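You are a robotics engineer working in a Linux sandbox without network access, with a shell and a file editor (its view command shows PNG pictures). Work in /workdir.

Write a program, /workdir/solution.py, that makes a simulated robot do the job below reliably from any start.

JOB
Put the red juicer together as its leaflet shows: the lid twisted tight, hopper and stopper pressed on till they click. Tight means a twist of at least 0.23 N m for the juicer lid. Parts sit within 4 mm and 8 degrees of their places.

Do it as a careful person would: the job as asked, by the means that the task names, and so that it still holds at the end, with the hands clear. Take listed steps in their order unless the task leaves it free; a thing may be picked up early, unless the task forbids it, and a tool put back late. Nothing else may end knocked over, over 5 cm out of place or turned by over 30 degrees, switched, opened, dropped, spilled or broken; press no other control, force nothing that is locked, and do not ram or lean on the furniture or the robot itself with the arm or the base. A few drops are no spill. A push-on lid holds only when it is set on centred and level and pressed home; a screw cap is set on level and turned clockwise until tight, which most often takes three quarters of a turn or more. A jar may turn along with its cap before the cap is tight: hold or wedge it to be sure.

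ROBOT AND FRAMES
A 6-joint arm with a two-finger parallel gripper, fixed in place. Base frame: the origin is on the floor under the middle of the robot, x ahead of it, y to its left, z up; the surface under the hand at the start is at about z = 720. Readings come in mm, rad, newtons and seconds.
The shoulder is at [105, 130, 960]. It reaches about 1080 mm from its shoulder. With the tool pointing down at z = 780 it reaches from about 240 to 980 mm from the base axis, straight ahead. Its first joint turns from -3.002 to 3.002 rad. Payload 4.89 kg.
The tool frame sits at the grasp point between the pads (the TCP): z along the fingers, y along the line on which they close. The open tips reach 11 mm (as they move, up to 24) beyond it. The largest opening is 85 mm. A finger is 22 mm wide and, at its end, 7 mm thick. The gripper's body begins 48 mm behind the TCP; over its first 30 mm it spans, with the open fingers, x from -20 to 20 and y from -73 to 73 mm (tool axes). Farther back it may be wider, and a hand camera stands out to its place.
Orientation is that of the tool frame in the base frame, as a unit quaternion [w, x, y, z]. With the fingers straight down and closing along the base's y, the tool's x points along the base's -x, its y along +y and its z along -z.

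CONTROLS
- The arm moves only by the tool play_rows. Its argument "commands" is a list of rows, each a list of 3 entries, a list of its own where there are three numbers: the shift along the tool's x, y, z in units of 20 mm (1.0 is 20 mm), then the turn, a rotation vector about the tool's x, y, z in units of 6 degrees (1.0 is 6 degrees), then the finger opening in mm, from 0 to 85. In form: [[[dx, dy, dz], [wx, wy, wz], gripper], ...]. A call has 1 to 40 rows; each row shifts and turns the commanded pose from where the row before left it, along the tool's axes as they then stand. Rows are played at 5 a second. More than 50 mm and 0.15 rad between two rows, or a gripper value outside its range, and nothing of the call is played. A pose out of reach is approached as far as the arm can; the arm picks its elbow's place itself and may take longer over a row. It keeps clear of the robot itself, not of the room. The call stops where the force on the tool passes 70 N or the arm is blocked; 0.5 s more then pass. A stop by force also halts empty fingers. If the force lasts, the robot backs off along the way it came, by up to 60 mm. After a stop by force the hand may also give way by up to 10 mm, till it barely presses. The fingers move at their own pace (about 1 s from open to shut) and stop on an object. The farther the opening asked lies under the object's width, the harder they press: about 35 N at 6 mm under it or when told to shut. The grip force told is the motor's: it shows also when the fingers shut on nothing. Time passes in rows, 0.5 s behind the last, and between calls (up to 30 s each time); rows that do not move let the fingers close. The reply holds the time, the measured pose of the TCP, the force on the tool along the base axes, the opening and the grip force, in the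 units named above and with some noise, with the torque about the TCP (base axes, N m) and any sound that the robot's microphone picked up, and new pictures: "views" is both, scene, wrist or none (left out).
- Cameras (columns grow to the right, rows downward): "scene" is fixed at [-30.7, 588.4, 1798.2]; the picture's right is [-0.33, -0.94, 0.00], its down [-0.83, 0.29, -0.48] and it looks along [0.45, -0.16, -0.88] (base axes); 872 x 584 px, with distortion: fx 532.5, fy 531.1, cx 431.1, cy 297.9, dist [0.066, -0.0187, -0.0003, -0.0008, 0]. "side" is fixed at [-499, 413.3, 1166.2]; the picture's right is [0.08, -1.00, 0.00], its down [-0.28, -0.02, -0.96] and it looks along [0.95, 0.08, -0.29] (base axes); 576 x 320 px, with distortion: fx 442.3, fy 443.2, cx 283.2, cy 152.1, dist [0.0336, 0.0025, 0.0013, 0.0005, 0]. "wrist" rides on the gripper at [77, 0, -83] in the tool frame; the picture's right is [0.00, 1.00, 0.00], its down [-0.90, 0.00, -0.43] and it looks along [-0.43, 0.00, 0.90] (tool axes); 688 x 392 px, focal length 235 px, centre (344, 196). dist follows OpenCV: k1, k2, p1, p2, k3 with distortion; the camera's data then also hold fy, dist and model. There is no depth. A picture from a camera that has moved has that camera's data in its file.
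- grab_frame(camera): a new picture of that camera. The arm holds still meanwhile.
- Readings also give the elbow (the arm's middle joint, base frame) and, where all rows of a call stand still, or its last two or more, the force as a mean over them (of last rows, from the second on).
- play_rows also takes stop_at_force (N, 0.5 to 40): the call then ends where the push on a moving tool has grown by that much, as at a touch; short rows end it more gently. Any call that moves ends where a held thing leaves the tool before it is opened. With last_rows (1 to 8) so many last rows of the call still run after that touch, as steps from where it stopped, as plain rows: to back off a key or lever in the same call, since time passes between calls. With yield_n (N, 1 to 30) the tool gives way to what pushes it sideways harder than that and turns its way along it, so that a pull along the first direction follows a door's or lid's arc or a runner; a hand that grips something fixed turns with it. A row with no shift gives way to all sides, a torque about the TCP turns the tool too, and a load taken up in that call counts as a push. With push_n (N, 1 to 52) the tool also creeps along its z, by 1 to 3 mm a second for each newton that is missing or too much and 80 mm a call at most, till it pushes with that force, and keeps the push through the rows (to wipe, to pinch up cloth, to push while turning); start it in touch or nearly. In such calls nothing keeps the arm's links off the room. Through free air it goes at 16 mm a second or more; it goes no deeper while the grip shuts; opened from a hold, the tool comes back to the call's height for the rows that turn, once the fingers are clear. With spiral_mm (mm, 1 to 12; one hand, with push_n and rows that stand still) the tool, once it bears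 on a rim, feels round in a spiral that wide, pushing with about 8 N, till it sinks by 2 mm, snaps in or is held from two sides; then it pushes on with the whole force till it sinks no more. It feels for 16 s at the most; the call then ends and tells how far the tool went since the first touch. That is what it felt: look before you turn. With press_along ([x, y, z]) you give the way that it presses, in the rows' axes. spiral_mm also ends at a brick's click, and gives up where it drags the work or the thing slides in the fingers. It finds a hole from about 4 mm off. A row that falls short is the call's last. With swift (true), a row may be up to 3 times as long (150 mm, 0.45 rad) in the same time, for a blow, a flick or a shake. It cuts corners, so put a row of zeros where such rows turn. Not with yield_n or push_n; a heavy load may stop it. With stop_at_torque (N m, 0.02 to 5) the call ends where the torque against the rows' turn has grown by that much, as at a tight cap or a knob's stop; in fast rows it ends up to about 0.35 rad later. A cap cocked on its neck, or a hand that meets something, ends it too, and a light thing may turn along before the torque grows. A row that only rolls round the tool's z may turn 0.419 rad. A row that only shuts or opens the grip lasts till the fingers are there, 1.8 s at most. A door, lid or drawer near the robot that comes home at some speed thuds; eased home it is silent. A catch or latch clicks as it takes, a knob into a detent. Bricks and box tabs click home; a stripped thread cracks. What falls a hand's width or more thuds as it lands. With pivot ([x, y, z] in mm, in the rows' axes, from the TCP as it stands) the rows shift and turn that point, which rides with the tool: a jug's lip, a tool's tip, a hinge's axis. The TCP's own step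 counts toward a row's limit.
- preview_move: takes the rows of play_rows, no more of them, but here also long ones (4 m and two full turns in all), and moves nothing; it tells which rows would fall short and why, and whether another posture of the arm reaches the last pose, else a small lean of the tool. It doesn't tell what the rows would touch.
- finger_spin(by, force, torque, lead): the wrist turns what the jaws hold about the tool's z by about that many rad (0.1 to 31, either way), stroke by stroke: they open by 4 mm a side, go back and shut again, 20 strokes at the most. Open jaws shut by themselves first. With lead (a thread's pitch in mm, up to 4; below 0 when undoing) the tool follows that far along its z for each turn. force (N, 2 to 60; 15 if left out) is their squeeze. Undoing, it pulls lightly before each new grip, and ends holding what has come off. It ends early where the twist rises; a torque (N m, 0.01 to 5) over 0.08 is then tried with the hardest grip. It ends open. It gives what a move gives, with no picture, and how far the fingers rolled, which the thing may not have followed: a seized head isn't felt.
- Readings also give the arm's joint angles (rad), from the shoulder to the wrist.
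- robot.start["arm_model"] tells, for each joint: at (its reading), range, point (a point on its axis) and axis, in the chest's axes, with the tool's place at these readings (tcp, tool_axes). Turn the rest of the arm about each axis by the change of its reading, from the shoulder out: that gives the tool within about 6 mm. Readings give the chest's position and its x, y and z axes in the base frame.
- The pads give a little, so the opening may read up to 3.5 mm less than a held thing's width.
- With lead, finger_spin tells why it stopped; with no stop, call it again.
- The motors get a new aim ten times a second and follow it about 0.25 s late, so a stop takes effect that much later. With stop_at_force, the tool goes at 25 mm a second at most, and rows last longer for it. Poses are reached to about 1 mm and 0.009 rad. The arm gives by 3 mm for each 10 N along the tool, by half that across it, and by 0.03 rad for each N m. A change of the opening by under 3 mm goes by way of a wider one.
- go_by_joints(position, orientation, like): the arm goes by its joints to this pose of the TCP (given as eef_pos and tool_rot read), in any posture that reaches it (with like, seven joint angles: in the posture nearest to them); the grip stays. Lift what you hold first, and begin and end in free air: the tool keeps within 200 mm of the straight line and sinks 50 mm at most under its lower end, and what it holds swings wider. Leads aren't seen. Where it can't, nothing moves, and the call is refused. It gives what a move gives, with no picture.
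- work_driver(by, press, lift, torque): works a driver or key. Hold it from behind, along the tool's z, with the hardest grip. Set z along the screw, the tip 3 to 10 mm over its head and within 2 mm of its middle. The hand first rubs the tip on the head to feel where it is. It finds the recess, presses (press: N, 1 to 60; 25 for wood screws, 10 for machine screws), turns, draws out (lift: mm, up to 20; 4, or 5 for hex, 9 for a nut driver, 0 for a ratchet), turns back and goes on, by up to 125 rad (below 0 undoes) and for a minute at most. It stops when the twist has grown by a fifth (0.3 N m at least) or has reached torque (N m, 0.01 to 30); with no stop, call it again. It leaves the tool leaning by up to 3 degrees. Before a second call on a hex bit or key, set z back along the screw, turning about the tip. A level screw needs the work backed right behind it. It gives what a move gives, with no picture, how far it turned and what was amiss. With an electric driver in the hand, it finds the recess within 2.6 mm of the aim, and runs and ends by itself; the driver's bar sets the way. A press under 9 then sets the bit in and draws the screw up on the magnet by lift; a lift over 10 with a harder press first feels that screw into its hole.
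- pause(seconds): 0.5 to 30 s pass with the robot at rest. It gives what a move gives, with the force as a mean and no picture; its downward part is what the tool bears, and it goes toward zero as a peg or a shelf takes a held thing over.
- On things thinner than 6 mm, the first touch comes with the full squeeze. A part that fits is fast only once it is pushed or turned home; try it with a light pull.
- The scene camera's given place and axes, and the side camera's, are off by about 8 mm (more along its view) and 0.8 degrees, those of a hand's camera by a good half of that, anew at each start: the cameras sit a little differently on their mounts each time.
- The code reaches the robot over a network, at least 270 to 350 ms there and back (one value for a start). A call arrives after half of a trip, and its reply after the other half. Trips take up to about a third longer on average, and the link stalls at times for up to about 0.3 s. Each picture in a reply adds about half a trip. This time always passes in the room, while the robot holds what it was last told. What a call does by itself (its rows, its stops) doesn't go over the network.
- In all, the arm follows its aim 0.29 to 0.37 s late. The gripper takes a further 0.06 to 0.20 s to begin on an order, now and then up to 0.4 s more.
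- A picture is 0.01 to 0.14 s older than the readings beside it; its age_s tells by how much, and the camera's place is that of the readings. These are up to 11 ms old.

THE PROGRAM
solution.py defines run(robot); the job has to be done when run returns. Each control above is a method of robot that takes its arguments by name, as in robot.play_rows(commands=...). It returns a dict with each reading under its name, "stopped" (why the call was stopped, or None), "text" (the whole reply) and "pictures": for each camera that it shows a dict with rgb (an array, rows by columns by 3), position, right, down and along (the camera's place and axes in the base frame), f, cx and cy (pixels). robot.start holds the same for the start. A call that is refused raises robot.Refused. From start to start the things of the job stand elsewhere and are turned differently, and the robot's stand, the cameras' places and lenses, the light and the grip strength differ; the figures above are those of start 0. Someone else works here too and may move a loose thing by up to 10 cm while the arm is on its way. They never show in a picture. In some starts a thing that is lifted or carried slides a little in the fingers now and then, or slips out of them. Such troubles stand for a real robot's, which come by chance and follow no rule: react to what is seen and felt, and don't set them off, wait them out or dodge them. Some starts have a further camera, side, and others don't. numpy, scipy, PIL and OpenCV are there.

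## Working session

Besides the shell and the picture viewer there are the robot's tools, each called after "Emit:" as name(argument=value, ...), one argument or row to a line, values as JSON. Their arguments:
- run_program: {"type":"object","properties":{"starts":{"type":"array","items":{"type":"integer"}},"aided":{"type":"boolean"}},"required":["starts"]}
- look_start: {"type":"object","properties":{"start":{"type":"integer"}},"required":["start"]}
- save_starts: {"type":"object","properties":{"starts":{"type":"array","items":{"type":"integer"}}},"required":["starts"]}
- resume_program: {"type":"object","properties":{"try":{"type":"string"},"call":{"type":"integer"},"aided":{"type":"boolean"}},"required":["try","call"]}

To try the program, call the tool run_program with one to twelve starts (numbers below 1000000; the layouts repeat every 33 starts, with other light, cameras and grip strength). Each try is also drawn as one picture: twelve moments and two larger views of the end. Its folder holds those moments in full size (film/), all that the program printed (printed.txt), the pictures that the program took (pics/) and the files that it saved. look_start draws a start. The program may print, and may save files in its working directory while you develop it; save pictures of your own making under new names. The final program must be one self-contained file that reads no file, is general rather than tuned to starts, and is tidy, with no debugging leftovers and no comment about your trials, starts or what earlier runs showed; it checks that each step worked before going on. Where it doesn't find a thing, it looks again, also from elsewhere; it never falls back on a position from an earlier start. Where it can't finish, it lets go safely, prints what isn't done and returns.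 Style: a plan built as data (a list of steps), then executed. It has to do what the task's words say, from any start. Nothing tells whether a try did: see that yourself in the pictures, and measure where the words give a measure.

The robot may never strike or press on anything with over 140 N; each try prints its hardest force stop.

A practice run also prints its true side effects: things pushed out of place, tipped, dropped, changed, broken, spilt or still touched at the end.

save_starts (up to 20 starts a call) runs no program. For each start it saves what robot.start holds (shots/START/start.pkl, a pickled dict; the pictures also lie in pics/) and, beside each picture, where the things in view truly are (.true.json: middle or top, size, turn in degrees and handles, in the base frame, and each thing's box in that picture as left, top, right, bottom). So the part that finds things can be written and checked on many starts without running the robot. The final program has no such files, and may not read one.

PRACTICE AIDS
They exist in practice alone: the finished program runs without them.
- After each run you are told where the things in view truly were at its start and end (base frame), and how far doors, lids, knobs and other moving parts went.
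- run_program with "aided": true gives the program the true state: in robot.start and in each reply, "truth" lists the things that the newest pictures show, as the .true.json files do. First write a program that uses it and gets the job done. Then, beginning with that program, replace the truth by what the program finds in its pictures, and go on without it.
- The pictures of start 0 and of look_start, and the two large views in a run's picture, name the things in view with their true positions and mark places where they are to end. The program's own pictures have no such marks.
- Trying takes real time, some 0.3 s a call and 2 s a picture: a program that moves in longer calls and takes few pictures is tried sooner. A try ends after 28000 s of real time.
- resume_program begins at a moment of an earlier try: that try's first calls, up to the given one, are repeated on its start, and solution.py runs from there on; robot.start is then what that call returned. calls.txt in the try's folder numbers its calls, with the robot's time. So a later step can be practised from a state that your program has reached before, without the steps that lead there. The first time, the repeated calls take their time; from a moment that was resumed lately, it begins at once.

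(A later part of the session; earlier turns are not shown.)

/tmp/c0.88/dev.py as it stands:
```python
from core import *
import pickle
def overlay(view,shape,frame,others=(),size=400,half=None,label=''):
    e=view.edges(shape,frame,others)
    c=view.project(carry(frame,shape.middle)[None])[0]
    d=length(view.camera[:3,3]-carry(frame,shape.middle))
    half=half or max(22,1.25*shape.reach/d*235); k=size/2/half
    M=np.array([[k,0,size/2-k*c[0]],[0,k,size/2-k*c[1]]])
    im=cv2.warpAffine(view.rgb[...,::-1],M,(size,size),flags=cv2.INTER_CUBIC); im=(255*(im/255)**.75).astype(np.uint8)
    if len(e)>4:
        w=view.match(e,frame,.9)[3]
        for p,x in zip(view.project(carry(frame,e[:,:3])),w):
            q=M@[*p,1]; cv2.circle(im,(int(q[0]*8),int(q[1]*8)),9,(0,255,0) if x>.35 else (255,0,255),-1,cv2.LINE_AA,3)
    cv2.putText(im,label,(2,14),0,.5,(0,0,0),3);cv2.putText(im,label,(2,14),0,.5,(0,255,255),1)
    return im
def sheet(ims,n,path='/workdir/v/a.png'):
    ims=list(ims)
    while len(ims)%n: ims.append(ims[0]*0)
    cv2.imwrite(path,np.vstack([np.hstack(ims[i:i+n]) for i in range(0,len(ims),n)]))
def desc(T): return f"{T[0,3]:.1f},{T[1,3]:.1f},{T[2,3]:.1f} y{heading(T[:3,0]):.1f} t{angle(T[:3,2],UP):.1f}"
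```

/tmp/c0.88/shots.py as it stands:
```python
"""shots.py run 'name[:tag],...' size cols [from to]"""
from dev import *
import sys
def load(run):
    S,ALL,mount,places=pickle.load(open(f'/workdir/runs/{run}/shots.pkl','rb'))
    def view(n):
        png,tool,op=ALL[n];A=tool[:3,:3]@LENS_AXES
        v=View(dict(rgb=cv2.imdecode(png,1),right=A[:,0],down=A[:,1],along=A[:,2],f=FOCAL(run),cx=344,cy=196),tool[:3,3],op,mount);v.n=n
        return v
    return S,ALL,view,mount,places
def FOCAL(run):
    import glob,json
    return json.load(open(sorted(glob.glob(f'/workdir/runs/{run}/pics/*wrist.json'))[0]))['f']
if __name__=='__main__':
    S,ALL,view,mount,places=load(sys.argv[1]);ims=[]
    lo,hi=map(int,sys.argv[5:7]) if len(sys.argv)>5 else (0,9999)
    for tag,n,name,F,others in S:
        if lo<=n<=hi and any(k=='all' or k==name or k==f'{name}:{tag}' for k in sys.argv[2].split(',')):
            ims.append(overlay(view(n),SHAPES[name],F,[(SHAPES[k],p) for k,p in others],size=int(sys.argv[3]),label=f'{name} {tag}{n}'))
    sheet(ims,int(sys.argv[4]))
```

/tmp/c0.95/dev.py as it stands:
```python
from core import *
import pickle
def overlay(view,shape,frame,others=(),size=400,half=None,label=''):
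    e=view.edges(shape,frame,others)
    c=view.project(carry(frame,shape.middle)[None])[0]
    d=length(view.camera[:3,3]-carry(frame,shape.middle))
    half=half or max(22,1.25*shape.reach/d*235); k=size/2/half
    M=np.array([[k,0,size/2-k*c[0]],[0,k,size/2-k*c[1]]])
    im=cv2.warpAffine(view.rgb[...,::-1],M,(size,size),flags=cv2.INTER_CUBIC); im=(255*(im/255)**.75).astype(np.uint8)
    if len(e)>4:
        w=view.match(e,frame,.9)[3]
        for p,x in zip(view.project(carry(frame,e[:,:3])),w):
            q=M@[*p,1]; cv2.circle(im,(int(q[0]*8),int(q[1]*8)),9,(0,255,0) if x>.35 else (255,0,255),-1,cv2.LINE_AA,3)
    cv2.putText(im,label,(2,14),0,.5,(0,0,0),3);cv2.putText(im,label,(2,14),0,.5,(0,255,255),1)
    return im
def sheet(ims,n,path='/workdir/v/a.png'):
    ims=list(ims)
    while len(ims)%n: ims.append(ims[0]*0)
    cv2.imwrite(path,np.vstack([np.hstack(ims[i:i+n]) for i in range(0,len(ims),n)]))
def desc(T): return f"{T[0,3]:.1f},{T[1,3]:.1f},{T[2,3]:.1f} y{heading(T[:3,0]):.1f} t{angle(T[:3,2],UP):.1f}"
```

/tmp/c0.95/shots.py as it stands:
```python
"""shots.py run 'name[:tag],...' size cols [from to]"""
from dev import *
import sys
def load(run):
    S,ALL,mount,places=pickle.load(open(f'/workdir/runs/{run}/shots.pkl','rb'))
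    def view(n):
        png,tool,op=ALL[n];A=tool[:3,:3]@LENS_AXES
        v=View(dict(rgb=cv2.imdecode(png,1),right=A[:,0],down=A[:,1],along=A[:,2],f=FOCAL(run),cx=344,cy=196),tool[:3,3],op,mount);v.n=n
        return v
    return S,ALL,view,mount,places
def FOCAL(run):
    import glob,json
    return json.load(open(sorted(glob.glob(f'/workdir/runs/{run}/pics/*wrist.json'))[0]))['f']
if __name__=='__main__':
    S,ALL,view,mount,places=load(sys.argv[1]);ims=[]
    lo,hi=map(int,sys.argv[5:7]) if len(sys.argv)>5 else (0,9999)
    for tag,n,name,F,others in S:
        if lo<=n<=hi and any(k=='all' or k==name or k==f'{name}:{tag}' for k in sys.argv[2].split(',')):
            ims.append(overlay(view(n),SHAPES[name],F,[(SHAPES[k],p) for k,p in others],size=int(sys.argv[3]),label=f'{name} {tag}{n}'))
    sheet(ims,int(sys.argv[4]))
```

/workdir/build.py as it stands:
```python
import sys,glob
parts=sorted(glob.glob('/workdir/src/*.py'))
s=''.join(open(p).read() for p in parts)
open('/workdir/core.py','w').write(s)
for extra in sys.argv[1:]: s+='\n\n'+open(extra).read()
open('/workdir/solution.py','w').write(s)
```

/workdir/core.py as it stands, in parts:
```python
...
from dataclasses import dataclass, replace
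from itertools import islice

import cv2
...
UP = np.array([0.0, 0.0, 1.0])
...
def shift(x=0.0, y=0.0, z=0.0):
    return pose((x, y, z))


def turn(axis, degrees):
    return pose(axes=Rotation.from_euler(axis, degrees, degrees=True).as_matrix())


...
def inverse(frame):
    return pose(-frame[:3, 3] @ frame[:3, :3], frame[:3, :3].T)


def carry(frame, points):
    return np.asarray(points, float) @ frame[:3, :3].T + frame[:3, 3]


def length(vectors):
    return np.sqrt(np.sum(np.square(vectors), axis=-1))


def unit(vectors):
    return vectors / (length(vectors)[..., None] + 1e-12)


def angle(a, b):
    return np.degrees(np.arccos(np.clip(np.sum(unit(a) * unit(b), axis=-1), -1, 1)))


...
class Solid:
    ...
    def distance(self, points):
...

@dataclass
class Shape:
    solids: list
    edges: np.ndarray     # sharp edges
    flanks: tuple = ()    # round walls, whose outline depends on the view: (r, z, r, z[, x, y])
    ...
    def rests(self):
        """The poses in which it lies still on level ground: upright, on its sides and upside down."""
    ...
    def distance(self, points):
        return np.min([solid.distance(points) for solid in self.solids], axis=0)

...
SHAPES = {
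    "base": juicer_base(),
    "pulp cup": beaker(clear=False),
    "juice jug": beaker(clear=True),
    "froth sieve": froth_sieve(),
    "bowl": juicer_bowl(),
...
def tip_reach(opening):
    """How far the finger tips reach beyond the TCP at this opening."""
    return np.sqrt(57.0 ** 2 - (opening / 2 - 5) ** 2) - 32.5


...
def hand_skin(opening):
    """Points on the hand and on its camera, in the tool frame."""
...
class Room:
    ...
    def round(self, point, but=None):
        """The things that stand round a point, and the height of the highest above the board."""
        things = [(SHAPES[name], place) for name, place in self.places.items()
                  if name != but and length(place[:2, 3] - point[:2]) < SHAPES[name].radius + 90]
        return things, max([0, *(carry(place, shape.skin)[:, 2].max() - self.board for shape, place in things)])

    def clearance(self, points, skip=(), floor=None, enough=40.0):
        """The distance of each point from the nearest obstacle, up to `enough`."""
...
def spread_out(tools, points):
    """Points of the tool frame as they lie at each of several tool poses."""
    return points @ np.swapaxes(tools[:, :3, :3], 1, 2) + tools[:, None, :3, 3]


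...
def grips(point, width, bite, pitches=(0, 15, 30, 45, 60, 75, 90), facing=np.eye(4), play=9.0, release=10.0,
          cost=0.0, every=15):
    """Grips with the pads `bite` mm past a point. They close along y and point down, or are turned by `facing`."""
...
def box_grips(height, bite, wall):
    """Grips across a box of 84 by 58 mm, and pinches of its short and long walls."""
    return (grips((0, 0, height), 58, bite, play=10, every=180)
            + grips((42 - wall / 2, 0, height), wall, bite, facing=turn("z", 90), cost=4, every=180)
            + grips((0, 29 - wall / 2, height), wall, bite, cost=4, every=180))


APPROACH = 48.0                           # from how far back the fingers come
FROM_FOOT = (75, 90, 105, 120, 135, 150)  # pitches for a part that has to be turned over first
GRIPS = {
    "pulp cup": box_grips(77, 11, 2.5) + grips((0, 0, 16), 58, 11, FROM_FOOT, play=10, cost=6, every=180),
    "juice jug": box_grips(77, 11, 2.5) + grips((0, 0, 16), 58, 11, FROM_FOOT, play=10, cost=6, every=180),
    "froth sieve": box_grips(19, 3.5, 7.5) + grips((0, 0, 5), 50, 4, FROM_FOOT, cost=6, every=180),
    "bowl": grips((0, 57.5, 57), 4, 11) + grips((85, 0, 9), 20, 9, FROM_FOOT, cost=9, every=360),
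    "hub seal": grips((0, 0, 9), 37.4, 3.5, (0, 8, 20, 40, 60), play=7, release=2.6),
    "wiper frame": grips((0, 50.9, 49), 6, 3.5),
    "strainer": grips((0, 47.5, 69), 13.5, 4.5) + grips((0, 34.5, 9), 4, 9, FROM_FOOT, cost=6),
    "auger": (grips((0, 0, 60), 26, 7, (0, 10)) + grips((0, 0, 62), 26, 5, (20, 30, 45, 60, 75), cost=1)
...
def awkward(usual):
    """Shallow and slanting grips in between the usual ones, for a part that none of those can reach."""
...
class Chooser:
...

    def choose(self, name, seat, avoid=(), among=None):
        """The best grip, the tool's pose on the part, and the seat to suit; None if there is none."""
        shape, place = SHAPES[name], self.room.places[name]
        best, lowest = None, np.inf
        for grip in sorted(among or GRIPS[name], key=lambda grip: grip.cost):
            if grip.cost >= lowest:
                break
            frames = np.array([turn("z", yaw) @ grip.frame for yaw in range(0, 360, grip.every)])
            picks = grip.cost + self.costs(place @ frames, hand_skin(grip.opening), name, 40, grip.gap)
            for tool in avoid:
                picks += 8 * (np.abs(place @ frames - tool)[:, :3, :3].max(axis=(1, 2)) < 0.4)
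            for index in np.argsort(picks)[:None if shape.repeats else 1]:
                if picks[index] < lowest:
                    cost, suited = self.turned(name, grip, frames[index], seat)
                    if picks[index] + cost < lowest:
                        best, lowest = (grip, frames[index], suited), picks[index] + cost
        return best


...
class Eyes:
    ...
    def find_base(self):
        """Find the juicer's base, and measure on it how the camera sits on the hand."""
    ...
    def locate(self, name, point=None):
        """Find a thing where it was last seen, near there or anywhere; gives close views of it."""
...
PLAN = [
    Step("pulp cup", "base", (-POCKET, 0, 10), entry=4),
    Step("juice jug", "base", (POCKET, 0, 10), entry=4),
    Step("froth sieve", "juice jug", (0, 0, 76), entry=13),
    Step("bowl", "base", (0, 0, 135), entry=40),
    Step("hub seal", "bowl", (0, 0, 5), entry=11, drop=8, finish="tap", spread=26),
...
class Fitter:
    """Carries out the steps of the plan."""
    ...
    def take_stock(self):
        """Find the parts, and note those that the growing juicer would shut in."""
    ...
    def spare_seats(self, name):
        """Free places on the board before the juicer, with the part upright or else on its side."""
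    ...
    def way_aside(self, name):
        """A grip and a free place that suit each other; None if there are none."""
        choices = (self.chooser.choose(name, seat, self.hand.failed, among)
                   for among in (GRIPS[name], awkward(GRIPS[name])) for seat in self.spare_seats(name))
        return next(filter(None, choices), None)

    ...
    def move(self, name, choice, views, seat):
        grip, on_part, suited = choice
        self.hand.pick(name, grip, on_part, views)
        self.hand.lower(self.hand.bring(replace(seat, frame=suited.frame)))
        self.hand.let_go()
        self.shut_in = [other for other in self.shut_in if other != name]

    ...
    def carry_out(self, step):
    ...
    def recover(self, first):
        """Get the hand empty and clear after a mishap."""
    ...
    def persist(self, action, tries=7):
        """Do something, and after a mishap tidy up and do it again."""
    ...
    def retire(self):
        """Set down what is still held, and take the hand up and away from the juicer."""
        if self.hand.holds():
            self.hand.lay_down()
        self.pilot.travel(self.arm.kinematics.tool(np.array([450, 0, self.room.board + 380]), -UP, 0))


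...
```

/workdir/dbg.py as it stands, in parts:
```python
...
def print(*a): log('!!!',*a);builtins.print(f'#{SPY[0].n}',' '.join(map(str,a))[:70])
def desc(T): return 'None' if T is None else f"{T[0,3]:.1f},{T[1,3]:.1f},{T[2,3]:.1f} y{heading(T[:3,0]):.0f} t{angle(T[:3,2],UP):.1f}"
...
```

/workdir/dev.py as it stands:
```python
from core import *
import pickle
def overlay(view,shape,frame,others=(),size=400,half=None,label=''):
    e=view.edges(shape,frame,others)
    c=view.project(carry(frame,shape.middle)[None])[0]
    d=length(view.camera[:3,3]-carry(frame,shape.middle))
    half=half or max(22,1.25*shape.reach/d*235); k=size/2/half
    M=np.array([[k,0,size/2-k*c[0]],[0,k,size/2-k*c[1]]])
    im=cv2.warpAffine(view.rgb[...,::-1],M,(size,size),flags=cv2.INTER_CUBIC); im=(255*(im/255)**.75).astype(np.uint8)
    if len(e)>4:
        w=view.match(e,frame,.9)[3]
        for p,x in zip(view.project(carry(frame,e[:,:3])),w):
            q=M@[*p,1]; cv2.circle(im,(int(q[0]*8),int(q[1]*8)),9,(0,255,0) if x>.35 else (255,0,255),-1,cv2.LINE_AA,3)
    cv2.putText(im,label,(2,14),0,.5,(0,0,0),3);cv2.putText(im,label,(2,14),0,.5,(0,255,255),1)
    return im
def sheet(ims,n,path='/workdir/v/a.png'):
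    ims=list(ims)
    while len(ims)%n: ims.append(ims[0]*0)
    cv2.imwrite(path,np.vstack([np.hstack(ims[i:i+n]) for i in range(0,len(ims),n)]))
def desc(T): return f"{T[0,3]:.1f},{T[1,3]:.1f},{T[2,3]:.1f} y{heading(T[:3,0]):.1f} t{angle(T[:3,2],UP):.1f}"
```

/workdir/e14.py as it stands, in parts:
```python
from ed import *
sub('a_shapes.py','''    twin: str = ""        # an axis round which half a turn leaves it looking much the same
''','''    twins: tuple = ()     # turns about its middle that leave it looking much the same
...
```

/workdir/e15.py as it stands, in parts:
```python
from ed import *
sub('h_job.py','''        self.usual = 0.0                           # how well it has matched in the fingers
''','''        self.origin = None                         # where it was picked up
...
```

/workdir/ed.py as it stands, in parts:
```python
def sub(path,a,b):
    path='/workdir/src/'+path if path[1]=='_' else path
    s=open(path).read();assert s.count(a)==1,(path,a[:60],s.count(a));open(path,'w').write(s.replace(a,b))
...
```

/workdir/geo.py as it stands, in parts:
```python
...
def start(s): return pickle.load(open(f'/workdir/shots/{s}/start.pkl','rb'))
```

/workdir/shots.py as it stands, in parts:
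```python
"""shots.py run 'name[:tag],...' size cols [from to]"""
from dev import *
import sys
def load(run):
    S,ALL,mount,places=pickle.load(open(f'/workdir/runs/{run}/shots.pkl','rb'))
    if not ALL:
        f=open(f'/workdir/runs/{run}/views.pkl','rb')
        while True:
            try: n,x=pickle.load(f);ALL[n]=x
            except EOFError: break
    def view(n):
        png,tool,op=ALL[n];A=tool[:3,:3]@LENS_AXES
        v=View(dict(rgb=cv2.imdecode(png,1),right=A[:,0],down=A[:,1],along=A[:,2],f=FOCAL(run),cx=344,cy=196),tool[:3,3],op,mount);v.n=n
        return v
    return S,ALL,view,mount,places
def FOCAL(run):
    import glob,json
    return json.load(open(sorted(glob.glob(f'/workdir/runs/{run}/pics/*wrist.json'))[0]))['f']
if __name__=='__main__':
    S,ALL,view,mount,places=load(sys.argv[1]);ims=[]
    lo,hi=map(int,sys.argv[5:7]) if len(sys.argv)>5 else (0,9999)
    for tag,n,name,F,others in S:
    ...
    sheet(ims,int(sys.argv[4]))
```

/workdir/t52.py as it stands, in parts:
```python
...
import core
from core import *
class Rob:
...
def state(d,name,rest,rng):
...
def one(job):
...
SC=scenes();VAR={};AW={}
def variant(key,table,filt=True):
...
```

```bash
cd /workdir && pkill -f t52.py; sed -i 's/^from core import \*/from core import *\ncv2.setNumThreads(0)/; s/Pool(4)/Pool(2)/' t52.py && cat > t53.py <<'EOF'
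from t52 import *
import time
names=['pulp cup','froth sieve','bowl','wiper frame','strainer','lid','hopper']
for n in names: print(n,[(round(angle(r[:3,2],UP)),round(abs(r[2,0]),1)) for r in SHAPES[n].rests()])
T={n:GRIPS[n] for n in names[:1]}
variant('filt',T)
for si in range(6):
    for ri in (1,2):
        t=time.time();print(one(('pulp cup',ri,si,0,'filt')),round(time.time()-t,1),flush=True)
EOF
export OMP_NUM_THREADS=1; timeout 300 python3 t53.py
```

```text
pulp cup [(0, np.float64(0.0)), (90, np.float64(1.0)), (90, np.float64(0.0)), (180, np.float64(0.0))]
froth sieve [(0, np.float64(0.0)), (74, np.float64(1.0)), (74, np.float64(0.0)), (180, np.float64(0.0))]
bowl [(0, np.float64(0.0)), (90, np.float64(0.0)), (180, np.float64(0.0))]
wiper frame [(0, np.float64(0.0)), (90, np.float64(1.0)), (180, np.float64(0.0))]
strainer [(0, np.float64(0.0)), (71, np.float64(0.9)), (180, np.float64(0.0))]
lid [(0, np.float64(0.0)), (129, np.float64(0.8)), (90, np.float64(1.0)), (180, np.float64(0.0))]
hopper [(0, np.float64(0.0)), (61, np.float64(0.9)), (180, np.float64(0.0))]
(('pulp cup', 1, 0, 0, 'filt'), 'direct', (58, 45)) 0.2
(('pulp cup', 2, 0, 0, 'filt'), 'none', None) 7.0
(('pulp cup', 1, 1, 0, 'filt'), 'aside', (58, 75)) 0.6
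(('pulp cup', 2, 1, 0, 'filt'), 'direct', (2.5, 30)) 0.2
(('pulp cup', 1, 2, 0, 'filt'), 'aside', (58, 75)) 0.5
(('pulp cup', 2, 2, 0, 'filt'), 'none', None) 7.5
(('pulp cup', 1, 3, 0, 'filt'), 'direct', (58, 45)) 0.2
(('pulp cup', 2, 3, 0, 'filt'), 'awk', (2.5, 35)) 2.0
(('pulp cup', 1, 4, 0, 'filt'), 'aside', (58, 75)) 0.4
(('pulp cup', 2, 4, 0, 'filt'), 'none', None) 4.8
(('pulp cup', 1, 5, 0, 'filt'), 'direct', (58, 60)) 0.2
(('pulp cup', 2, 5, 0, 'filt'), 'direct', (2.5, 30)) 0.2
```

```bash
cd /workdir && cat > t54.py <<'EOF'
from core import *
def gap(name,g):
    tools=np.array([g.frame@shift(z=-b) for b in range(0,49,2)])
    return SHAPES[name].distance(spread_out(tools,hand_skin(g.opening))).min()
def area(name,g):
    x,z=np.meshgrid(np.arange(-10.5,11),tip_reach(g.width)-np.arange(.5,36))
    P=np.c_[x.ravel(),0*x.ravel(),z.ravel()]
    return int(np.sum(SHAPES[name].distance(carry(g.frame,P))<0.8))
C=[('pulp cup',(40.75,0,77),2.5,11,turn('z',90),1),('pulp cup',(0,27.75,77),2.5,11,np.eye(4),1),('froth sieve',(38.25,0,19),7.5,3.5,turn('z',90),1),('froth sieve',(0,25.25,19),7.5,3.5,np.eye(4),1),
('bowl',(0,57.5,57),4,11,np.eye(4),1),('wiper frame',(0,50.9,49),6,3.5,np.eye(4),1),('strainer',(0,47.5,69),13.5,4.5,np.eye(4),1),('strainer',(0,34.5,9),4,9,np.eye(4),-1),('lid',(0,62.5,11),3,10,np.eye(4),-1)]
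for name,pt,w,bite,fac,sg in C:
    out=[]
    for p in (0,30,45,52,60,68,75):
        p=p if sg>0 else 180-p
        for o in range(0,20):
            g=grips(np.add(pt,(0,0,sg*o)),w,bite,(p,),facing=fac)[0]
            if gap(name,g)>2: out.append(f'p{p}:+{o} a{area(name,g)}');break
        else: out.append(f'p{p}:-')
    print(name,pt,' | '.join(out))
EOF
python3 t54.py
```

```text
pulp cup (40.75, 0, 77) p0:+0 a506 | p30:+0 a541 | p45:+4 a473 | p52:+7 a412 | p60:+11 a287 | p68:+15 a176 | p75:+19 a77
pulp cup (0, 27.75, 77) p0:+0 a506 | p30:+0 a541 | p45:+3 a517 | p52:+8 a376 | p60:+14 a188 | p68:+19 a72 | p75:-
froth sieve (38.25, 0, 19) p0:+0 a154 | p30:+0 a172 | p45:+0 a190 | p52:+1 a189 | p60:+5 a116 | p68:+8 a76 | p75:+11 a36
froth sieve (0, 25.25, 19) p0:+0 a154 | p30:+0 a172 | p45:+0 a190 | p52:+0 a219 | p60:+3 a167 | p68:+9 a57 | p75:+15 a0
bowl (0, 57.5, 57) p0:+0 a506 | p30:+0 a532 | p45:+6 a413 | p52:+11 a267 | p60:+16 a134 | p68:- | p75:-
wiper frame (0, 50.9, 49) p0:+0 a176 | p30:+0 a193 | p45:+0 a220 | p52:+0 a225 | p60:+4 a163 | p68:+10 a57 | p75:+16 a0
strainer (0, 47.5, 69) p0:+0 a242 | p30:+0 a270 | p45:+0 a319 | p52:+1 a304 | p60:+7 a153 | p68:+13 a45 | p75:+18 a0
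strainer (0, 34.5, 9) p180:+0 a386 | p150:+0 a382 | p135:+7 a221 | p128:+10 a164 | p120:+12 a131 | p112:+15 a86 | p105:+17 a57
lid (0, 62.5, 11) p180:+0 a484 | p150:+0 a513 | p135:+6 a395 | p128:+10 a279 | p120:+15 a147 | p112:- | p105:-
```

```bash
cd /workdir && cat > /tmp/e2.py <<'EOF'
from ed import sub,between
sub('a_shapes.py',"from itertools import islice\n","from functools import cache\nfrom itertools import islice\n")
sub('f_grips.py','''            + grips((42 - wall / 2, 0, height), wall, bite, facing=turn("z", 90), cost=4, every=180)
            + grips((0, 29 - wall / 2, height), wall, bite, cost=4, every=180))''','''            + grips((42 - wall / 2, 0, height), wall, bite, AT_RIM, facing=turn("z", 90), cost=4, every=180)
            + grips((0, 29 - wall / 2, height), wall, bite, AT_RIM, cost=4, every=180))''')
sub('f_grips.py','''FROM_FOOT = (75, 90, 105, 120, 135, 150)  # pitches for a part that has to be turned over first
''','''AT_RIM = (0, 15, 30, 45, 56, 66)          # pitches at which one finger can go into a hollow part
FROM_FOOT = (75, 90, 105, 120, 135, 150)  # and those for a part that has to be turned over first
''')
sub('f_grips.py','grips((0, 57.5, 57), 4, 11)','grips((0, 57.5, 57), 4, 11, AT_RIM)')
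sub('f_grips.py','grips((0, 50.9, 49), 6, 3.5)','grips((0, 50.9, 49), 6, 3.5, AT_RIM)')
sub('f_grips.py','grips((0, 47.5, 69), 13.5, 4.5)','grips((0, 47.5, 69), 13.5, 4.5, AT_RIM)')
sub('f_grips.py','''

@dataclass
class Seat:''','''

def drawn_out(shape, grip):
    """The grip, moved toward the part's nearer end till the hand gets past the part; None if too little is held."""
    hand = spread_out(np.array([grip.frame @ shift(z=-back) for back in np.linspace(0, APPROACH, 13)]),
                      hand_skin(grip.opening))
    tips = carry(grip.frame, [(x, 0, tip_reach(grip.width)) for x in (-11, 11)])[:, 2]
    way, depth = (1, shape.height - tips.min()) if tips.mean() > shape.middle[2] else (-1, tips.max())
    for out in np.arange(0, np.clip(depth - 9, 1, 17), 2):
        if shape.distance(hand + way * out * UP).min() > grip.gap + 1:
            return replace(grip, frame=shift(z=way * out) @ grip.frame, cost=grip.cost + 0.3 * out)
    return None


@cache
def grips_on(name, usual=True):
    """The usual or else the awkward grips that a part leaves room for, the best first."""
    fitted = [drawn_out(SHAPES[name], grip) for grip in (GRIPS[name] if usual else awkward(GRIPS[name]))]
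    return sorted(filter(None, fitted), key=lambda grip: grip.cost)


@dataclass
class Seat:''')
sub('f_grips.py',"def choose(self, name, seat, avoid=(), among=None):","def choose(self, name, seat, avoid=(), usual=True):")
sub('f_grips.py',"for grip in sorted(among or GRIPS[name], key=lambda grip: grip.cost):","for grip in grips_on(name, usual):")
sub('h_job.py','''(self.chooser.choose(name, seat, self.hand.failed, among)
                   for among in (GRIPS[name], awkward(GRIPS[name])) for seat in self.spare_seats(name))''','''(self.chooser.choose(name, seat, self.hand.failed, usual)
                   for usual in (True, False) for seat in self.spare_seats(name))''')
EOF
PYTHONPATH=. python3 /tmp/e2.py && python3 build.py dbg.py && cat > t55.py <<'EOF'
from core import *
import time
for n in GRIPS:
    t=time.time();a=grips_on(n);t1=time.time();b=grips_on(n,False);t2=time.time()
    ch=sorted({(g.width,round(angle(g.frame[:3,2],-UP)),None if d is None else round(d.frame[2,3]-g.frame[2,3])) for g in GRIPS[n] for d in [drawn_out(SHAPES[n],g)] if d is None or d.cost>g.cost},key=str)
    print(n,len(GRIPS[n]),len(a),len(awkward(GRIPS[n])),len(b),round(t1-t,1),round(t2-t1,1),ch)
EOF
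python3 t55.py
```

```text
pulp cup 69 65 471 433 0.3 2.3 [(2.5, 45, 2), (2.5, 45, 4), (2.5, 56, 10), (2.5, 66, 14), (2.5, 66, None)]
juice jug 69 65 471 433 0.3 2.3 [(2.5, 45, 2), (2.5, 45, 4), (2.5, 56, 10), (2.5, 66, 14), (2.5, 66, None)]
froth sieve 69 61 471 415 0.2 1.5 [(7.5, 56, 4), (7.5, 66, None)]
bowl 46 33 414 279 0.4 4.2 [(20, 105, None), (20, 120, None), (20, 135, -2), (20, 135, None), (20, 75, None), (20, 90, None), (4, 45, 6), (4, 56, 14), (4, 66, None)]
hub seal 9 9 27 27 0.0 0.1 []
wiper frame 22 18 198 146 0.1 0.9 [(6, 56, 2), (6, 66, None)]
strainer 46 30 414 238 0.2 2.3 [(13.5, 56, 4), (13.5, 66, None), (4, 105, None), (4, 120, -12), (4, 135, -6), (4, 75, None), (4, 90, None)]
auger 29 29 165 165 0.1 0.5 []
lid 37 25 255 135 0.2 1.6 [(3, 105, None), (3, 120, -16), (3, 135, -6), (3, 75, None), (3, 90, None)]
hopper 26 26 162 154 0.1 0.5 []
pusher 41 41 201 201 0.1 0.6 []
stopper 25 25 225 225 0.1 0.7 []
```

```bash
cd /workdir && cat > t56.py <<'EOF'
from t52 import *
import time
def one(job):
    name,ri,si,seed=job
    f,st=state(SC[si],name,SHAPES[name].rests()[ri],np.random.default_rng([seed,si,ri]))
    c=f.chooser.choose(name,f.seat(st));how='direct'
    if not c: c=f.way_aside(name);how='aside'
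    F=f.room.places[name];out=unit(F[:3,3]*(1,1,0))
    if not c: return job,'none',None,(round(length(F[:2,3])),round(angle(F[:3,2]*(1,1,0),out)),np.round(carry(inverse(f.room.bench),carry(F,SHAPES[name].middle))[:2]).astype(int).tolist())
    return job,how,(c[0].width,round(angle(c[0].frame[:3,2],-UP))),None
if __name__=='__main__':
    for n,ri in eval(sys.argv[1]):
        grips_on(n,True);grips_on(n,False);R=collections.Counter();G=collections.Counter();N=[];t=time.time()
        with Pool(2) as P:
            for job,how,g,info in P.imap(one,[(n,ri,si,s) for si in range(24) for s in range(int(sys.argv[2]))]):
                R[how]+=1;G[g]+=1;N+=[info] if info else []
        print(n,ri,dict(R),G.most_common(6),N[:10],round(time.time()-t),flush=True)
EOF
export OMP_NUM_THREADS=1; timeout 570 python3 t56.py "[('pulp cup',2),('pulp cup',1),('pulp cup',3),('strainer',1),('wiper frame',1),('froth sieve',3),('hopper',1),('lid',1)]" 1
```

```text
pulp cup 2 {'none': 5, 'direct': 13, 'aside': 6} [((2.5, 45), 9), (None, 5), ((2.5, 66), 4), ((2.5, 56), 4), ((2.5, 30), 1), ((2.5, 62), 1)] [(975, 23, [565, 4]), (759, 9, [272, -37]), (630, 16, [243, -142]), (993, 48, [69, 167]), (973, 78, [398, 77])] 34
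pulp cup 1 {'direct': 16, 'aside': 8} [((58, 45), 9), ((58, 75), 4), ((58, 60), 4), ((58, 90), 3), ((58, 30), 2), ((2.5, 56), 1)] [] 6
pulp cup 3 {'aside': 19, 'none': 5} [((58, 135), 8), (None, 5), ((58, 120), 4), ((58, 150), 4), ((58, 155), 2), ((58, 105), 1)] [(772, 90, [208, -18]), (952, 90, [434, -13]), (875, 90, [476, -17]), (1009, 90, [62, 154]), (948, 90, [132, 155])] 46
strainer 1 {'direct': 20, 'aside': 4} [((13.5, 56), 10), ((13.5, 30), 8), ((4, 120), 3), ((13.5, 15), 2), ((13.5, 61), 1)] [] 28
wiper frame 1 {'direct': 21, 'none': 2, 'aside': 1} [((6, 56), 20), (None, 2), ((6, 30), 1), ((6, 52), 1)] [(762, 18, [-399, -98]), (812, 20, [-443, -98])] 41
froth sieve 3 {'aside': 17, 'none': 7} [(None, 7), ((50, 120), 6), ((50, 135), 5), ((50, 150), 4), ((50, 130), 2)] [(398, 90, [60, -333]), (660, 90, [-78, -128]), (946, 90, [150, 119]), (798, 90, [256, -22]), (722, 90, [224, -42]), (496, 90, [94, -205]), (705, 90, [249, -117])] 61
hopper 1 {'direct': 24} [((4, 45), 21), ((4, 69), 2), ((4, 57), 1)] [] 2
lid 1 {'direct': 16, 'aside': 8} [((46, 75), 14), ((3, 150), 4), ((3, 135), 3), ((46, 90), 3)] [] 8
```

```bash
cd /workdir && cat > ex_lie.py <<'EOF'
WIDE=[replace(g,gap=-1.0) for g in grips((0,0,60),84,12,(60,75,90),facing=turn('z',90),play=.5,release=1,every=180)]
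def _body(robot):
    global grips_on
    f=Fitter(robot);f.eyes.find_base();f.take_stock();normal=grips_on
    rng=np.random.default_rng(int(abs(robot.start['eef_pos'][0])*10))
    for k in range(6):
        st=PLAN[k%2];name=st.part;sh=SHAPES[name];rest=sh.rests()[2]
        try:
            views=f.eyes.locate(name);choice=None;cands=[]
            spots=[s.frame for s in f.spare_seats(name)][:3]
            for spot in spots:
                for yaw in rng.permutation(np.arange(0,360,20)):
                    F=shift(*spot[:2,3],f.room.board)@turn('z',yaw)@shift(*-carry(rest,sh.middle)[:2])@rest
                    if f.room.clearance(carry(F,sh.skin),skip=(name,),floor=-np.inf).min()<8: continue
                    c=f.chooser.choose(name,Seat(F,entry=2,repeats=360))
                    if c: cands.append((angle(c[0].frame[:3,2],-UP),len(cands),c))
                    if len(cands)>=4: break
                if cands: break
            choice=max(cands)[2]
            f.move(name,choice,views,choice[2]);print('laid',name,round(max(cands)[0]),desc(f.room.places[name]))
            if k>=2: grips_on=lambda n,usual=True: WIDE if n==name else normal(n,usual)
            f.persist(lambda:f.carry_out(st),tries=3);print('SEATED',name,'wide' if k>=2 else 'pinch')
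        except Trouble as t:
            print('FAIL',t)
            try: f.recover(True)
            except Trouble as t: print(t);break
        grips_on=normal
    f.retire()
_run=_body
EOF
cat dbg.py ex_lie.py > /tmp/both.py; python3 build.py /tmp/both.py
```

```text
(no output)
```

Emit:
run_program(
  starts=[161,163,165],
)

```text
start 161: the program ran to its end; ended at 464 s after 120 calls; force stops 0; side effects: none; picture: runs/028_start161/film.png
truly, at the start (base frame, mm): juice jug middle [718.0, 121.0, 772.0], turned -33.0 degrees; pulp cup middle [942.0, 211.0, 770.0], turned -51.0 degrees; froth sieve middle [499.0, 138.0, 731.0], turned 61.0 degrees; juicer bowl middle [364.0, 771.0, 762.0], turned -45.0 degrees; hub seal middle [416.0, 298.0, 725.0], turned 99.0 degrees; wiper frame middle [146.0, 751.0, 754.0], turned -93.0 degrees; strainer cone middle [716.0, 325.0, 765.0], turned 136.0 degrees; juicer auger middle [273.0, 452.0, 758.0], turned -107.0 degrees; food pusher middle [326.0, 304.0, 764.0], turned 134.0 degrees; juicer lid middle [265.0, 623.0, 770.0], turned -54.0 degrees; feed hopper middle [802.0, 483.0, 742.0], turned -118.0 degrees; drip stopper middle [605.0, 269.0, 739.0], turned -172.0 degrees; packing ring middle [511.0, 342.0, 733.0], turned 135.0 degrees
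truly, at the end (base frame, mm): juice jug middle [688.0, 154.0, 757.0], turned -91.0 degrees; pulp cup middle [395.0, 448.0, 757.0], turned 28.0 degrees; froth sieve middle [499.0, 138.0, 731.0], turned 61.0 degrees; juicer bowl middle [364.0, 771.0, 762.0], turned -45.0 degrees; hub seal middle [416.0, 298.0, 725.0], turned 99.0 degrees; wiper frame middle [146.0, 751.0, 754.0], turned -93.0 degrees; strainer cone middle [716.0, 325.0, 765.0], turned 136.0 degrees; juicer auger middle [273.0, 452.0, 758.0], turned -107.0 degrees; food pusher middle [326.0, 304.0, 764.0], turned 134.0 degrees; juicer lid middle [265.0, 623.0, 770.0], turned -54.0 degrees; feed hopper middle [802.0, 483.0, 742.0], turned -118.0 degrees; drip stopper middle [605.0, 269.0, 739.0], turned -172.0 degrees; juicer base middle [536.0, 508.0, 815.0], turned -45.0 degrees; oak board middle [504.0, 490.0, 724.0], turned -45.0 degrees; packing ring middle [511.0, 341.0, 733.0], turned 135.0 degrees
#30 laid pulp cup 56 437.4,449.1,756.0 y-90 t89.8
#48 SEATED pulp cup pinch
#51 FAIL the juice jug is no longer where it was
#65 laid pulp cup 56 414.9,410.3,756.8 y-150 t89.6
#67 aside pulp cup
#70 the fingers met something on their way to the pulp cup
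#73 aside pulp cup
#76 the fingers met something on their way to the pulp cup
#79 aside pulp cup
#82 the fingers met something on their way to the pulp cup
#83 FAIL the fingers met something on their way to the pulp cup
#99 laid juice jug 56 645.5,153.1,754.6 y90 t90.1
#101 aside juice jug
#104 the fingers met something on their way to the juice jug
#107 aside juice jug
#110 the fingers met something on their way to the juice jug
#113 aside juice jug
#116 the fingers met something on their way to the juice jug
#117 FAIL the fingers met something on their way to the juice jug
CRASH Traceback (most recent call last):
  File "solution.py", line 1880, in run
    try: _run(SPY[0])
         ~~~~^^^^^^^^
  File "solution.py", line 1902, in _body
    choice=max(cands)[2]
           ~~~^^^^^^^
ValueError: max() iterable argument is empty

start 163: the program ran to its end; ended at 704 s after 224 calls; force stops 0; side effects: none; picture: runs/028_start163/film.png
truly, at the start (base frame, mm): juice jug middle [823.0, -333.0, 772.0], turned -101.0 degrees; pulp cup middle [761.0, -516.0, 772.0], turned 140.0 degrees; froth sieve middle [564.0, -143.0, 736.0], turned -66.0 degrees; juicer bowl middle [853.0, 238.0, 762.0], turned -90.0 degrees; hub seal middle [550.0, -301.0, 725.0], turned -178.0 degrees; wiper frame middle [673.0, 381.0, 754.0], turned -156.0 degrees; strainer cone middle [955.0, -186.0, 762.0], turned -3.0 degrees; juicer auger middle [912.0, -48.0, 762.0], turned -85.0 degrees; food pusher middle [643.0, -287.0, 772.0], turned 173.0 degrees; juicer lid middle [616.0, 212.0, 770.0], turned 24.0 degrees; feed hopper middle [912.0, -563.0, 746.0], turned 70.0 degrees; drip stopper middle [647.0, -418.0, 739.0], turned 74.0 degrees; packing ring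 middle [653.0, -170.0, 733.0], turned 90.0 degrees; juicer base middle [788.0, -70.0, 815.0], turned -90.0 degrees; oak board middle [753.0, -60.0, 724.0], turned -90.0 degrees
truly, at the end (base frame, mm): juice jug middle [706.0, -352.0, 757.0], turned -129.0 degrees; pulp cup middle [644.0, 11.0, 772.0], turned 178.0 degrees; froth sieve middle [563.0, -143.0, 736.0], turned -66.0 degrees; juicer bowl middle [853.0, 238.0, 762.0], turned -90.0 degrees; hub seal middle [550.0, -301.0, 725.0], turned -178.0 degrees; wiper frame middle [673.0, 381.0, 754.0], turned -156.0 degrees; strainer cone middle [955.0, -186.0, 762.0], turned -3.0 degrees; juicer auger middle [912.0, -48.0, 762.0], turned -85.0 degrees; food pusher middle [620.0, -250.0, 772.0], turned -97.0 degrees; juicer lid middle [616.0, 212.0, 770.0], turned 24.0 degrees; feed hopper middle [912.0, -563.0, 746.0], turned 70.0 degrees; drip stopper middle [647.0, -418.0, 739.0], turned 74.0 degrees; packing ring middle [653.0, -170.0, 733.0], turned 90.0 degrees; juicer base middle [788.0, -70.0, 815.0], turned -90.0 degrees; oak board middle [753.0, -60.0, 724.0], turned -90.0 degrees
#28 laid pulp cup 45 688.0,10.1,757.4 y-90 t90.3
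#46 SEATED pulp cup pinch
#59 laid juice jug 45 689.0,10.2,756.2 y-90 t89.6
#74 SEATED juice jug pinch
#81 FAIL the pulp cup sits badly in the fingers
#99 laid juice jug 56 698.1,-392.8,756.9 y170 t90.1
#101 aside juice jug
#106 there is no clear way for the hand
#107 there is no clear way for the hand
#114 aside juice jug
#116 aside pusher
#131 aside juice jug
#133 aside pusher
#147 aside juice jug
#149 aside pusher
#161 no grip on the juice jug suits its place
#164 aside juice jug
#166 aside pusher
#178 aside juice jug
#180 aside pusher
#193 aside juice jug
#195 aside pusher
#207 no grip on the juice jug suits its place
#208 FAIL no grip on the juice jug suits its place
#216 FAIL the pulp cup sits badly in the fingers
CRASH Traceback (most recent call last):
  File "solution.py", line 1880, in run
    try: _run(SPY[0])
         ~~~~^^^^^^^^
  File "solution.py", line 1902, in _body
    choice=max(cands)[2]
           ~~~^^^^^^^
ValueError: max() iterable argument is empty

start 165: the program ran to its end; ended at 704 s after 193 calls; force stops 0; side effects: none; picture: runs/028_start165/film.png
truly, at the start (base frame, mm): juice jug middle [598.0, 168.0, 772.0], turned 120.0 degrees; pulp cup middle [664.0, 32.0, 772.0], turned -67.0 degrees; froth sieve middle [409.0, 267.0, 738.0], turned 20.0 degrees; juicer bowl middle [400.0, 665.0, 762.0], turned -45.0 degrees; hub seal middle [762.0, 366.0, 733.0], turned 41.0 degrees; wiper frame middle [165.0, 616.0, 754.0], turned -132.0 degrees; strainer cone middle [877.0, 317.0, 762.0], turned 128.0 degrees; juicer auger middle [470.0, 181.0, 758.0], turned 127.0 degrees; food pusher middle [368.0, 359.0, 772.0], turned -3.0 degrees; juicer lid middle [293.0, 500.0, 770.0], turned 73.0 degrees; feed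 hopper middle [999.0, 165.0, 747.0], turned 130.0 degrees; drip stopper middle [780.0, 69.0, 739.0], turned 14.0 degrees; packing ring middle [547.0, 235.0, 733.0], turned 135.0 degrees
truly, at the end (base frame, mm): juice jug middle [683.0, 85.0, 772.0], turned 15.0 degrees; pulp cup middle [600.0, 172.0, 757.0], turned 49.0 degrees; froth sieve middle [409.0, 267.0, 738.0], turned 20.0 degrees; juicer bowl middle [400.0, 665.0, 762.0], turned -45.0 degrees; hub seal middle [762.0, 366.0, 733.0], turned 41.0 degrees; wiper frame middle [165.0, 616.0, 754.0], turned -132.0 degrees; strainer cone middle [877.0, 317.0, 762.0], turned 128.0 degrees; juicer auger middle [470.0, 181.0, 758.0], turned 127.0 degrees; food pusher middle [369.0, 359.0, 772.0], turned -3.0 degrees; juicer lid middle [294.0, 500.0, 770.0], turned 73.0 degrees; feed hopper middle [999.0, 165.0, 747.0], turned 130.0 degrees; drip stopper middle [780.0, 69.0, 739.0], turned 14.0 degrees
#28 laid pulp cup 45 654.8,89.3,756.0 y70 t90.0
#34 the pulp cup is no longer where it was
#52 SEATED pulp cup pinch
#66 laid juice jug 45 634.5,74.3,755.4 y130 t90.2
#72 the juice jug is no longer where it was
#80 the juice jug is no longer where it was
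#88 the juice jug is no longer where it was
#89 FAIL the juice jug is no longer where it was
#97 FAIL the pulp cup sits badly in the fingers
#126 laid juice jug 66 637.4,88.6,756.1 y90 t90.3
#128 aside juice jug
#140 aside juice jug
#140 the juice jug can't be gripped where it lies
#143 aside juice jug
#146 the juice jug is no longer where it was
#149 aside juice jug
#152 the fingers met something on their way to the juice jug
#153 FAIL the fingers met something on their way to the juice jug
#167 laid pulp cup 45 630.8,146.1,757.2 y-130 t90.3
#169 aside pulp cup
#172 the fingers met something on their way to the pulp cup
#175 aside pulp cup
#178 the fingers met something on their way to the pulp cup
#181 aside pulp cup
#184 the fingers met something on their way to the pulp cup
#185 FAIL the fingers met something on their way to the pulp cup
#191 FAIL the fingers met something on their way to the juice jug
```

```bash
cd /workdir && awk '/#64 /,/#99 /' runs/028_start165/log.txt | cut -c1-190; python3 shots.py 028_start165 'juice jug,pulp cup' 300 5 66 97
```

```text
  #64 play2P stop5 [730.7,101.1,765.6]F[-0.6,-0.7,0.2] w2.8 stopped in row 2: FORCE
inhand [0.0,-0.7,-0.7]r[0.3,0.4,-0.5] at 634.5,74.3,755.4 y130 t90.2 0.64
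lowered [-0.4,-1.6,-0.0]r[0.2,0.1,-0.3]
  #65 play3  [730.7,101.1,765.6]F[0.0,0.4,-0.8] w13.1
  #66 play1 stop12 [756.2,121.9,796.5]F[-0.3,0.0,-0.3] w13.1
!!! laid juice jug 45 634.5,74.3,755.4 y130 t90.2
===== juice jug
  #67 play9P  [663.4,101.4,837.2]F[0.0,0.3,0.1] w84.9
  #68 play12P  [680.8,100.0,835.2]F[-0.3,0.8,-0.1] w84.9
measure juice jug 702.8,131.5,755.3 y130 t88.5 0.55
pick juice jug w2.5 pitch30 roll133
  #69 play40  [577.5,78.6,821.7]F[1.2,0.1,0.1] w20.4
  #70 play4P  [577.6,80.3,789.6]F[0.4,-0.3,0.1] w20.4
measure juice jug 703.0,131.3,755.8 y130 t88.3 0.55
  #71 play1 stop6 [602.6,99.9,769.7]F[0.3,-0.6,-0.4] w20.4
  #72 play2P stop6 [609.2,106.1,765.7]F[-0.1,-0.7,0.8] w20.4
!!! the juice jug is no longer where it was
  #73 play1 stop12 [581.1,82.4,788.1]F[-0.1,0.0,-0.4] w20.4
===== juice jug
  #74 play11P  [672.6,105.1,838.7]F[0.3,0.2,0.2] w85.2
  #75 play15P  [665.4,105.8,838.9]F[0.5,0.2,0.0] w85.2
measure juice jug 703.0,131.3,755.8 y130 t88.3 0.23
search_round juice jug [669. 103. 757.] 180 True 727.1,136.7,755.1 y-59 t90.6
  #76 play2P  [685.8,116.8,836.7]F[0.5,1.2,-0.2] w85.2
  #77 play15P  [692.7,117.0,836.3]F[0.0,0.2,0.6] w85.2
measure juice jug 726.5,136.7,755.8 y-59 t90.4 0.63
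pick juice jug w2.5 pitch30 roll144
  #78 play16P  [636.3,33.5,784.8]F[0.7,0.5,0.1] w20.8
measure juice jug 726.5,136.7,757.4 y-59 t90.5 0.55
  #79 play1 stop6 [663.7,54.4,767.2]F[0.0,0.0,0.0] w20.8
  #80 play2P stop6 [671.3,55.4,762.9]F[-0.2,-0.2,0.2] w20.8
!!! the juice jug is no longer where it was
  #81 play1 stop12 [639.2,35.3,785.9]F[-0.9,-0.5,0.1] w20.8
===== juice jug
  #82 play13P  [692.6,115.6,838.6]F[0.4,-0.3,-0.2] w84.9
  #83 play15P  [686.5,118.0,838.4]F[0.7,0.8,-0.4] w84.9
measure juice jug 726.5,136.7,757.4 y-59 t90.5 0.35
search_round juice jug [689. 114. 757.] 180 True 739.7,156.0,756.5 y-51 t91.1
  #84 play2P  [702.3,132.3,837.1]F[-0.3,-0.4,-0.5] w84.9
  #85 play15P  [709.1,128.8,837.4]F[-0.2,0.3,0.3] w84.9
measure juice jug 740.5,156.2,753.2 y-51 t87.6 0.59
pick juice jug w2.5 pitch30 roll141
  #86 play14P  [613.8,107.3,788.7]F[0.0,0.5,0.2] w21.2
measure juice jug 740.5,156.5,754.9 y-51 t87.7 0.54
  #87 play1 stop6 [639.4,126.2,770.7]F[-0.5,-0.8,-0.2] w21.2
  #88 play2P stop6 [646.1,133.6,765.2]F[0.1,-0.6,0.6] w21.2
!!! the juice jug is no longer where it was
  #89 play1 stop12 [616.6,110.4,788.1]F[0.7,-0.2,0.1] w21.2
!!! FAIL the juice jug is no longer where it was
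  #90 play1 stop12 [588.9,87.3,812.5]F[-0.4,-0.4,0.3] w84.6
  #91 play28P  [491.4,487.5,864.1]F[0.3,0.4,0.2] w84.6
  #92 play11P  [476.4,473.0,862.9]F[-0.7,-0.2,-0.7] w84.6
measure pulp cup 492.6,483.2,737.9 y135 t0.0 0.65
pick pulp cup w2.5 pitch56 roll-4
  #93 play17P  [426.9,476.4,860.1]F[0.0,0.5,0.0] w20.7
measure pulp cup 492.6,483.2,737.7 y135 t0.0 0.67
  #94 play1 stop6 [452.4,498.0,836.0]F[-0.1,-1.3,0.2] w20.7
  #95 play2P stop6 [455.0,504.4,833.4]F[0.3,-0.5,-0.4] w20.7
  #96 play4  [455.0,504.4,833.5]F[-0.1,0.4,0.1] w2.8
  #97 play3P  [454.9,504.4,867.2]F[0.0,0.1,-0.7] w2.8
inhand [-0.3,-1.8,0.7]r[-3.3,0.7,-1.1] at 492.8,485.2,773.2 y134 t3.5 0.61
!!! FAIL the pulp cup sits badly in the fingers
  #98 play2P  [454.9,504.4,877.0]F[0.4,0.5,-0.2] w2.8
inhand [0.3,-1.7,0.7]r[-3.7,0.3,-0.5] at 492.3,485.4,783.0 y134 t3.9 0.64
  #99 play25P  [619.6,206.8,841.4]F[-0.5,-0.8,-0.7] w2.8
```

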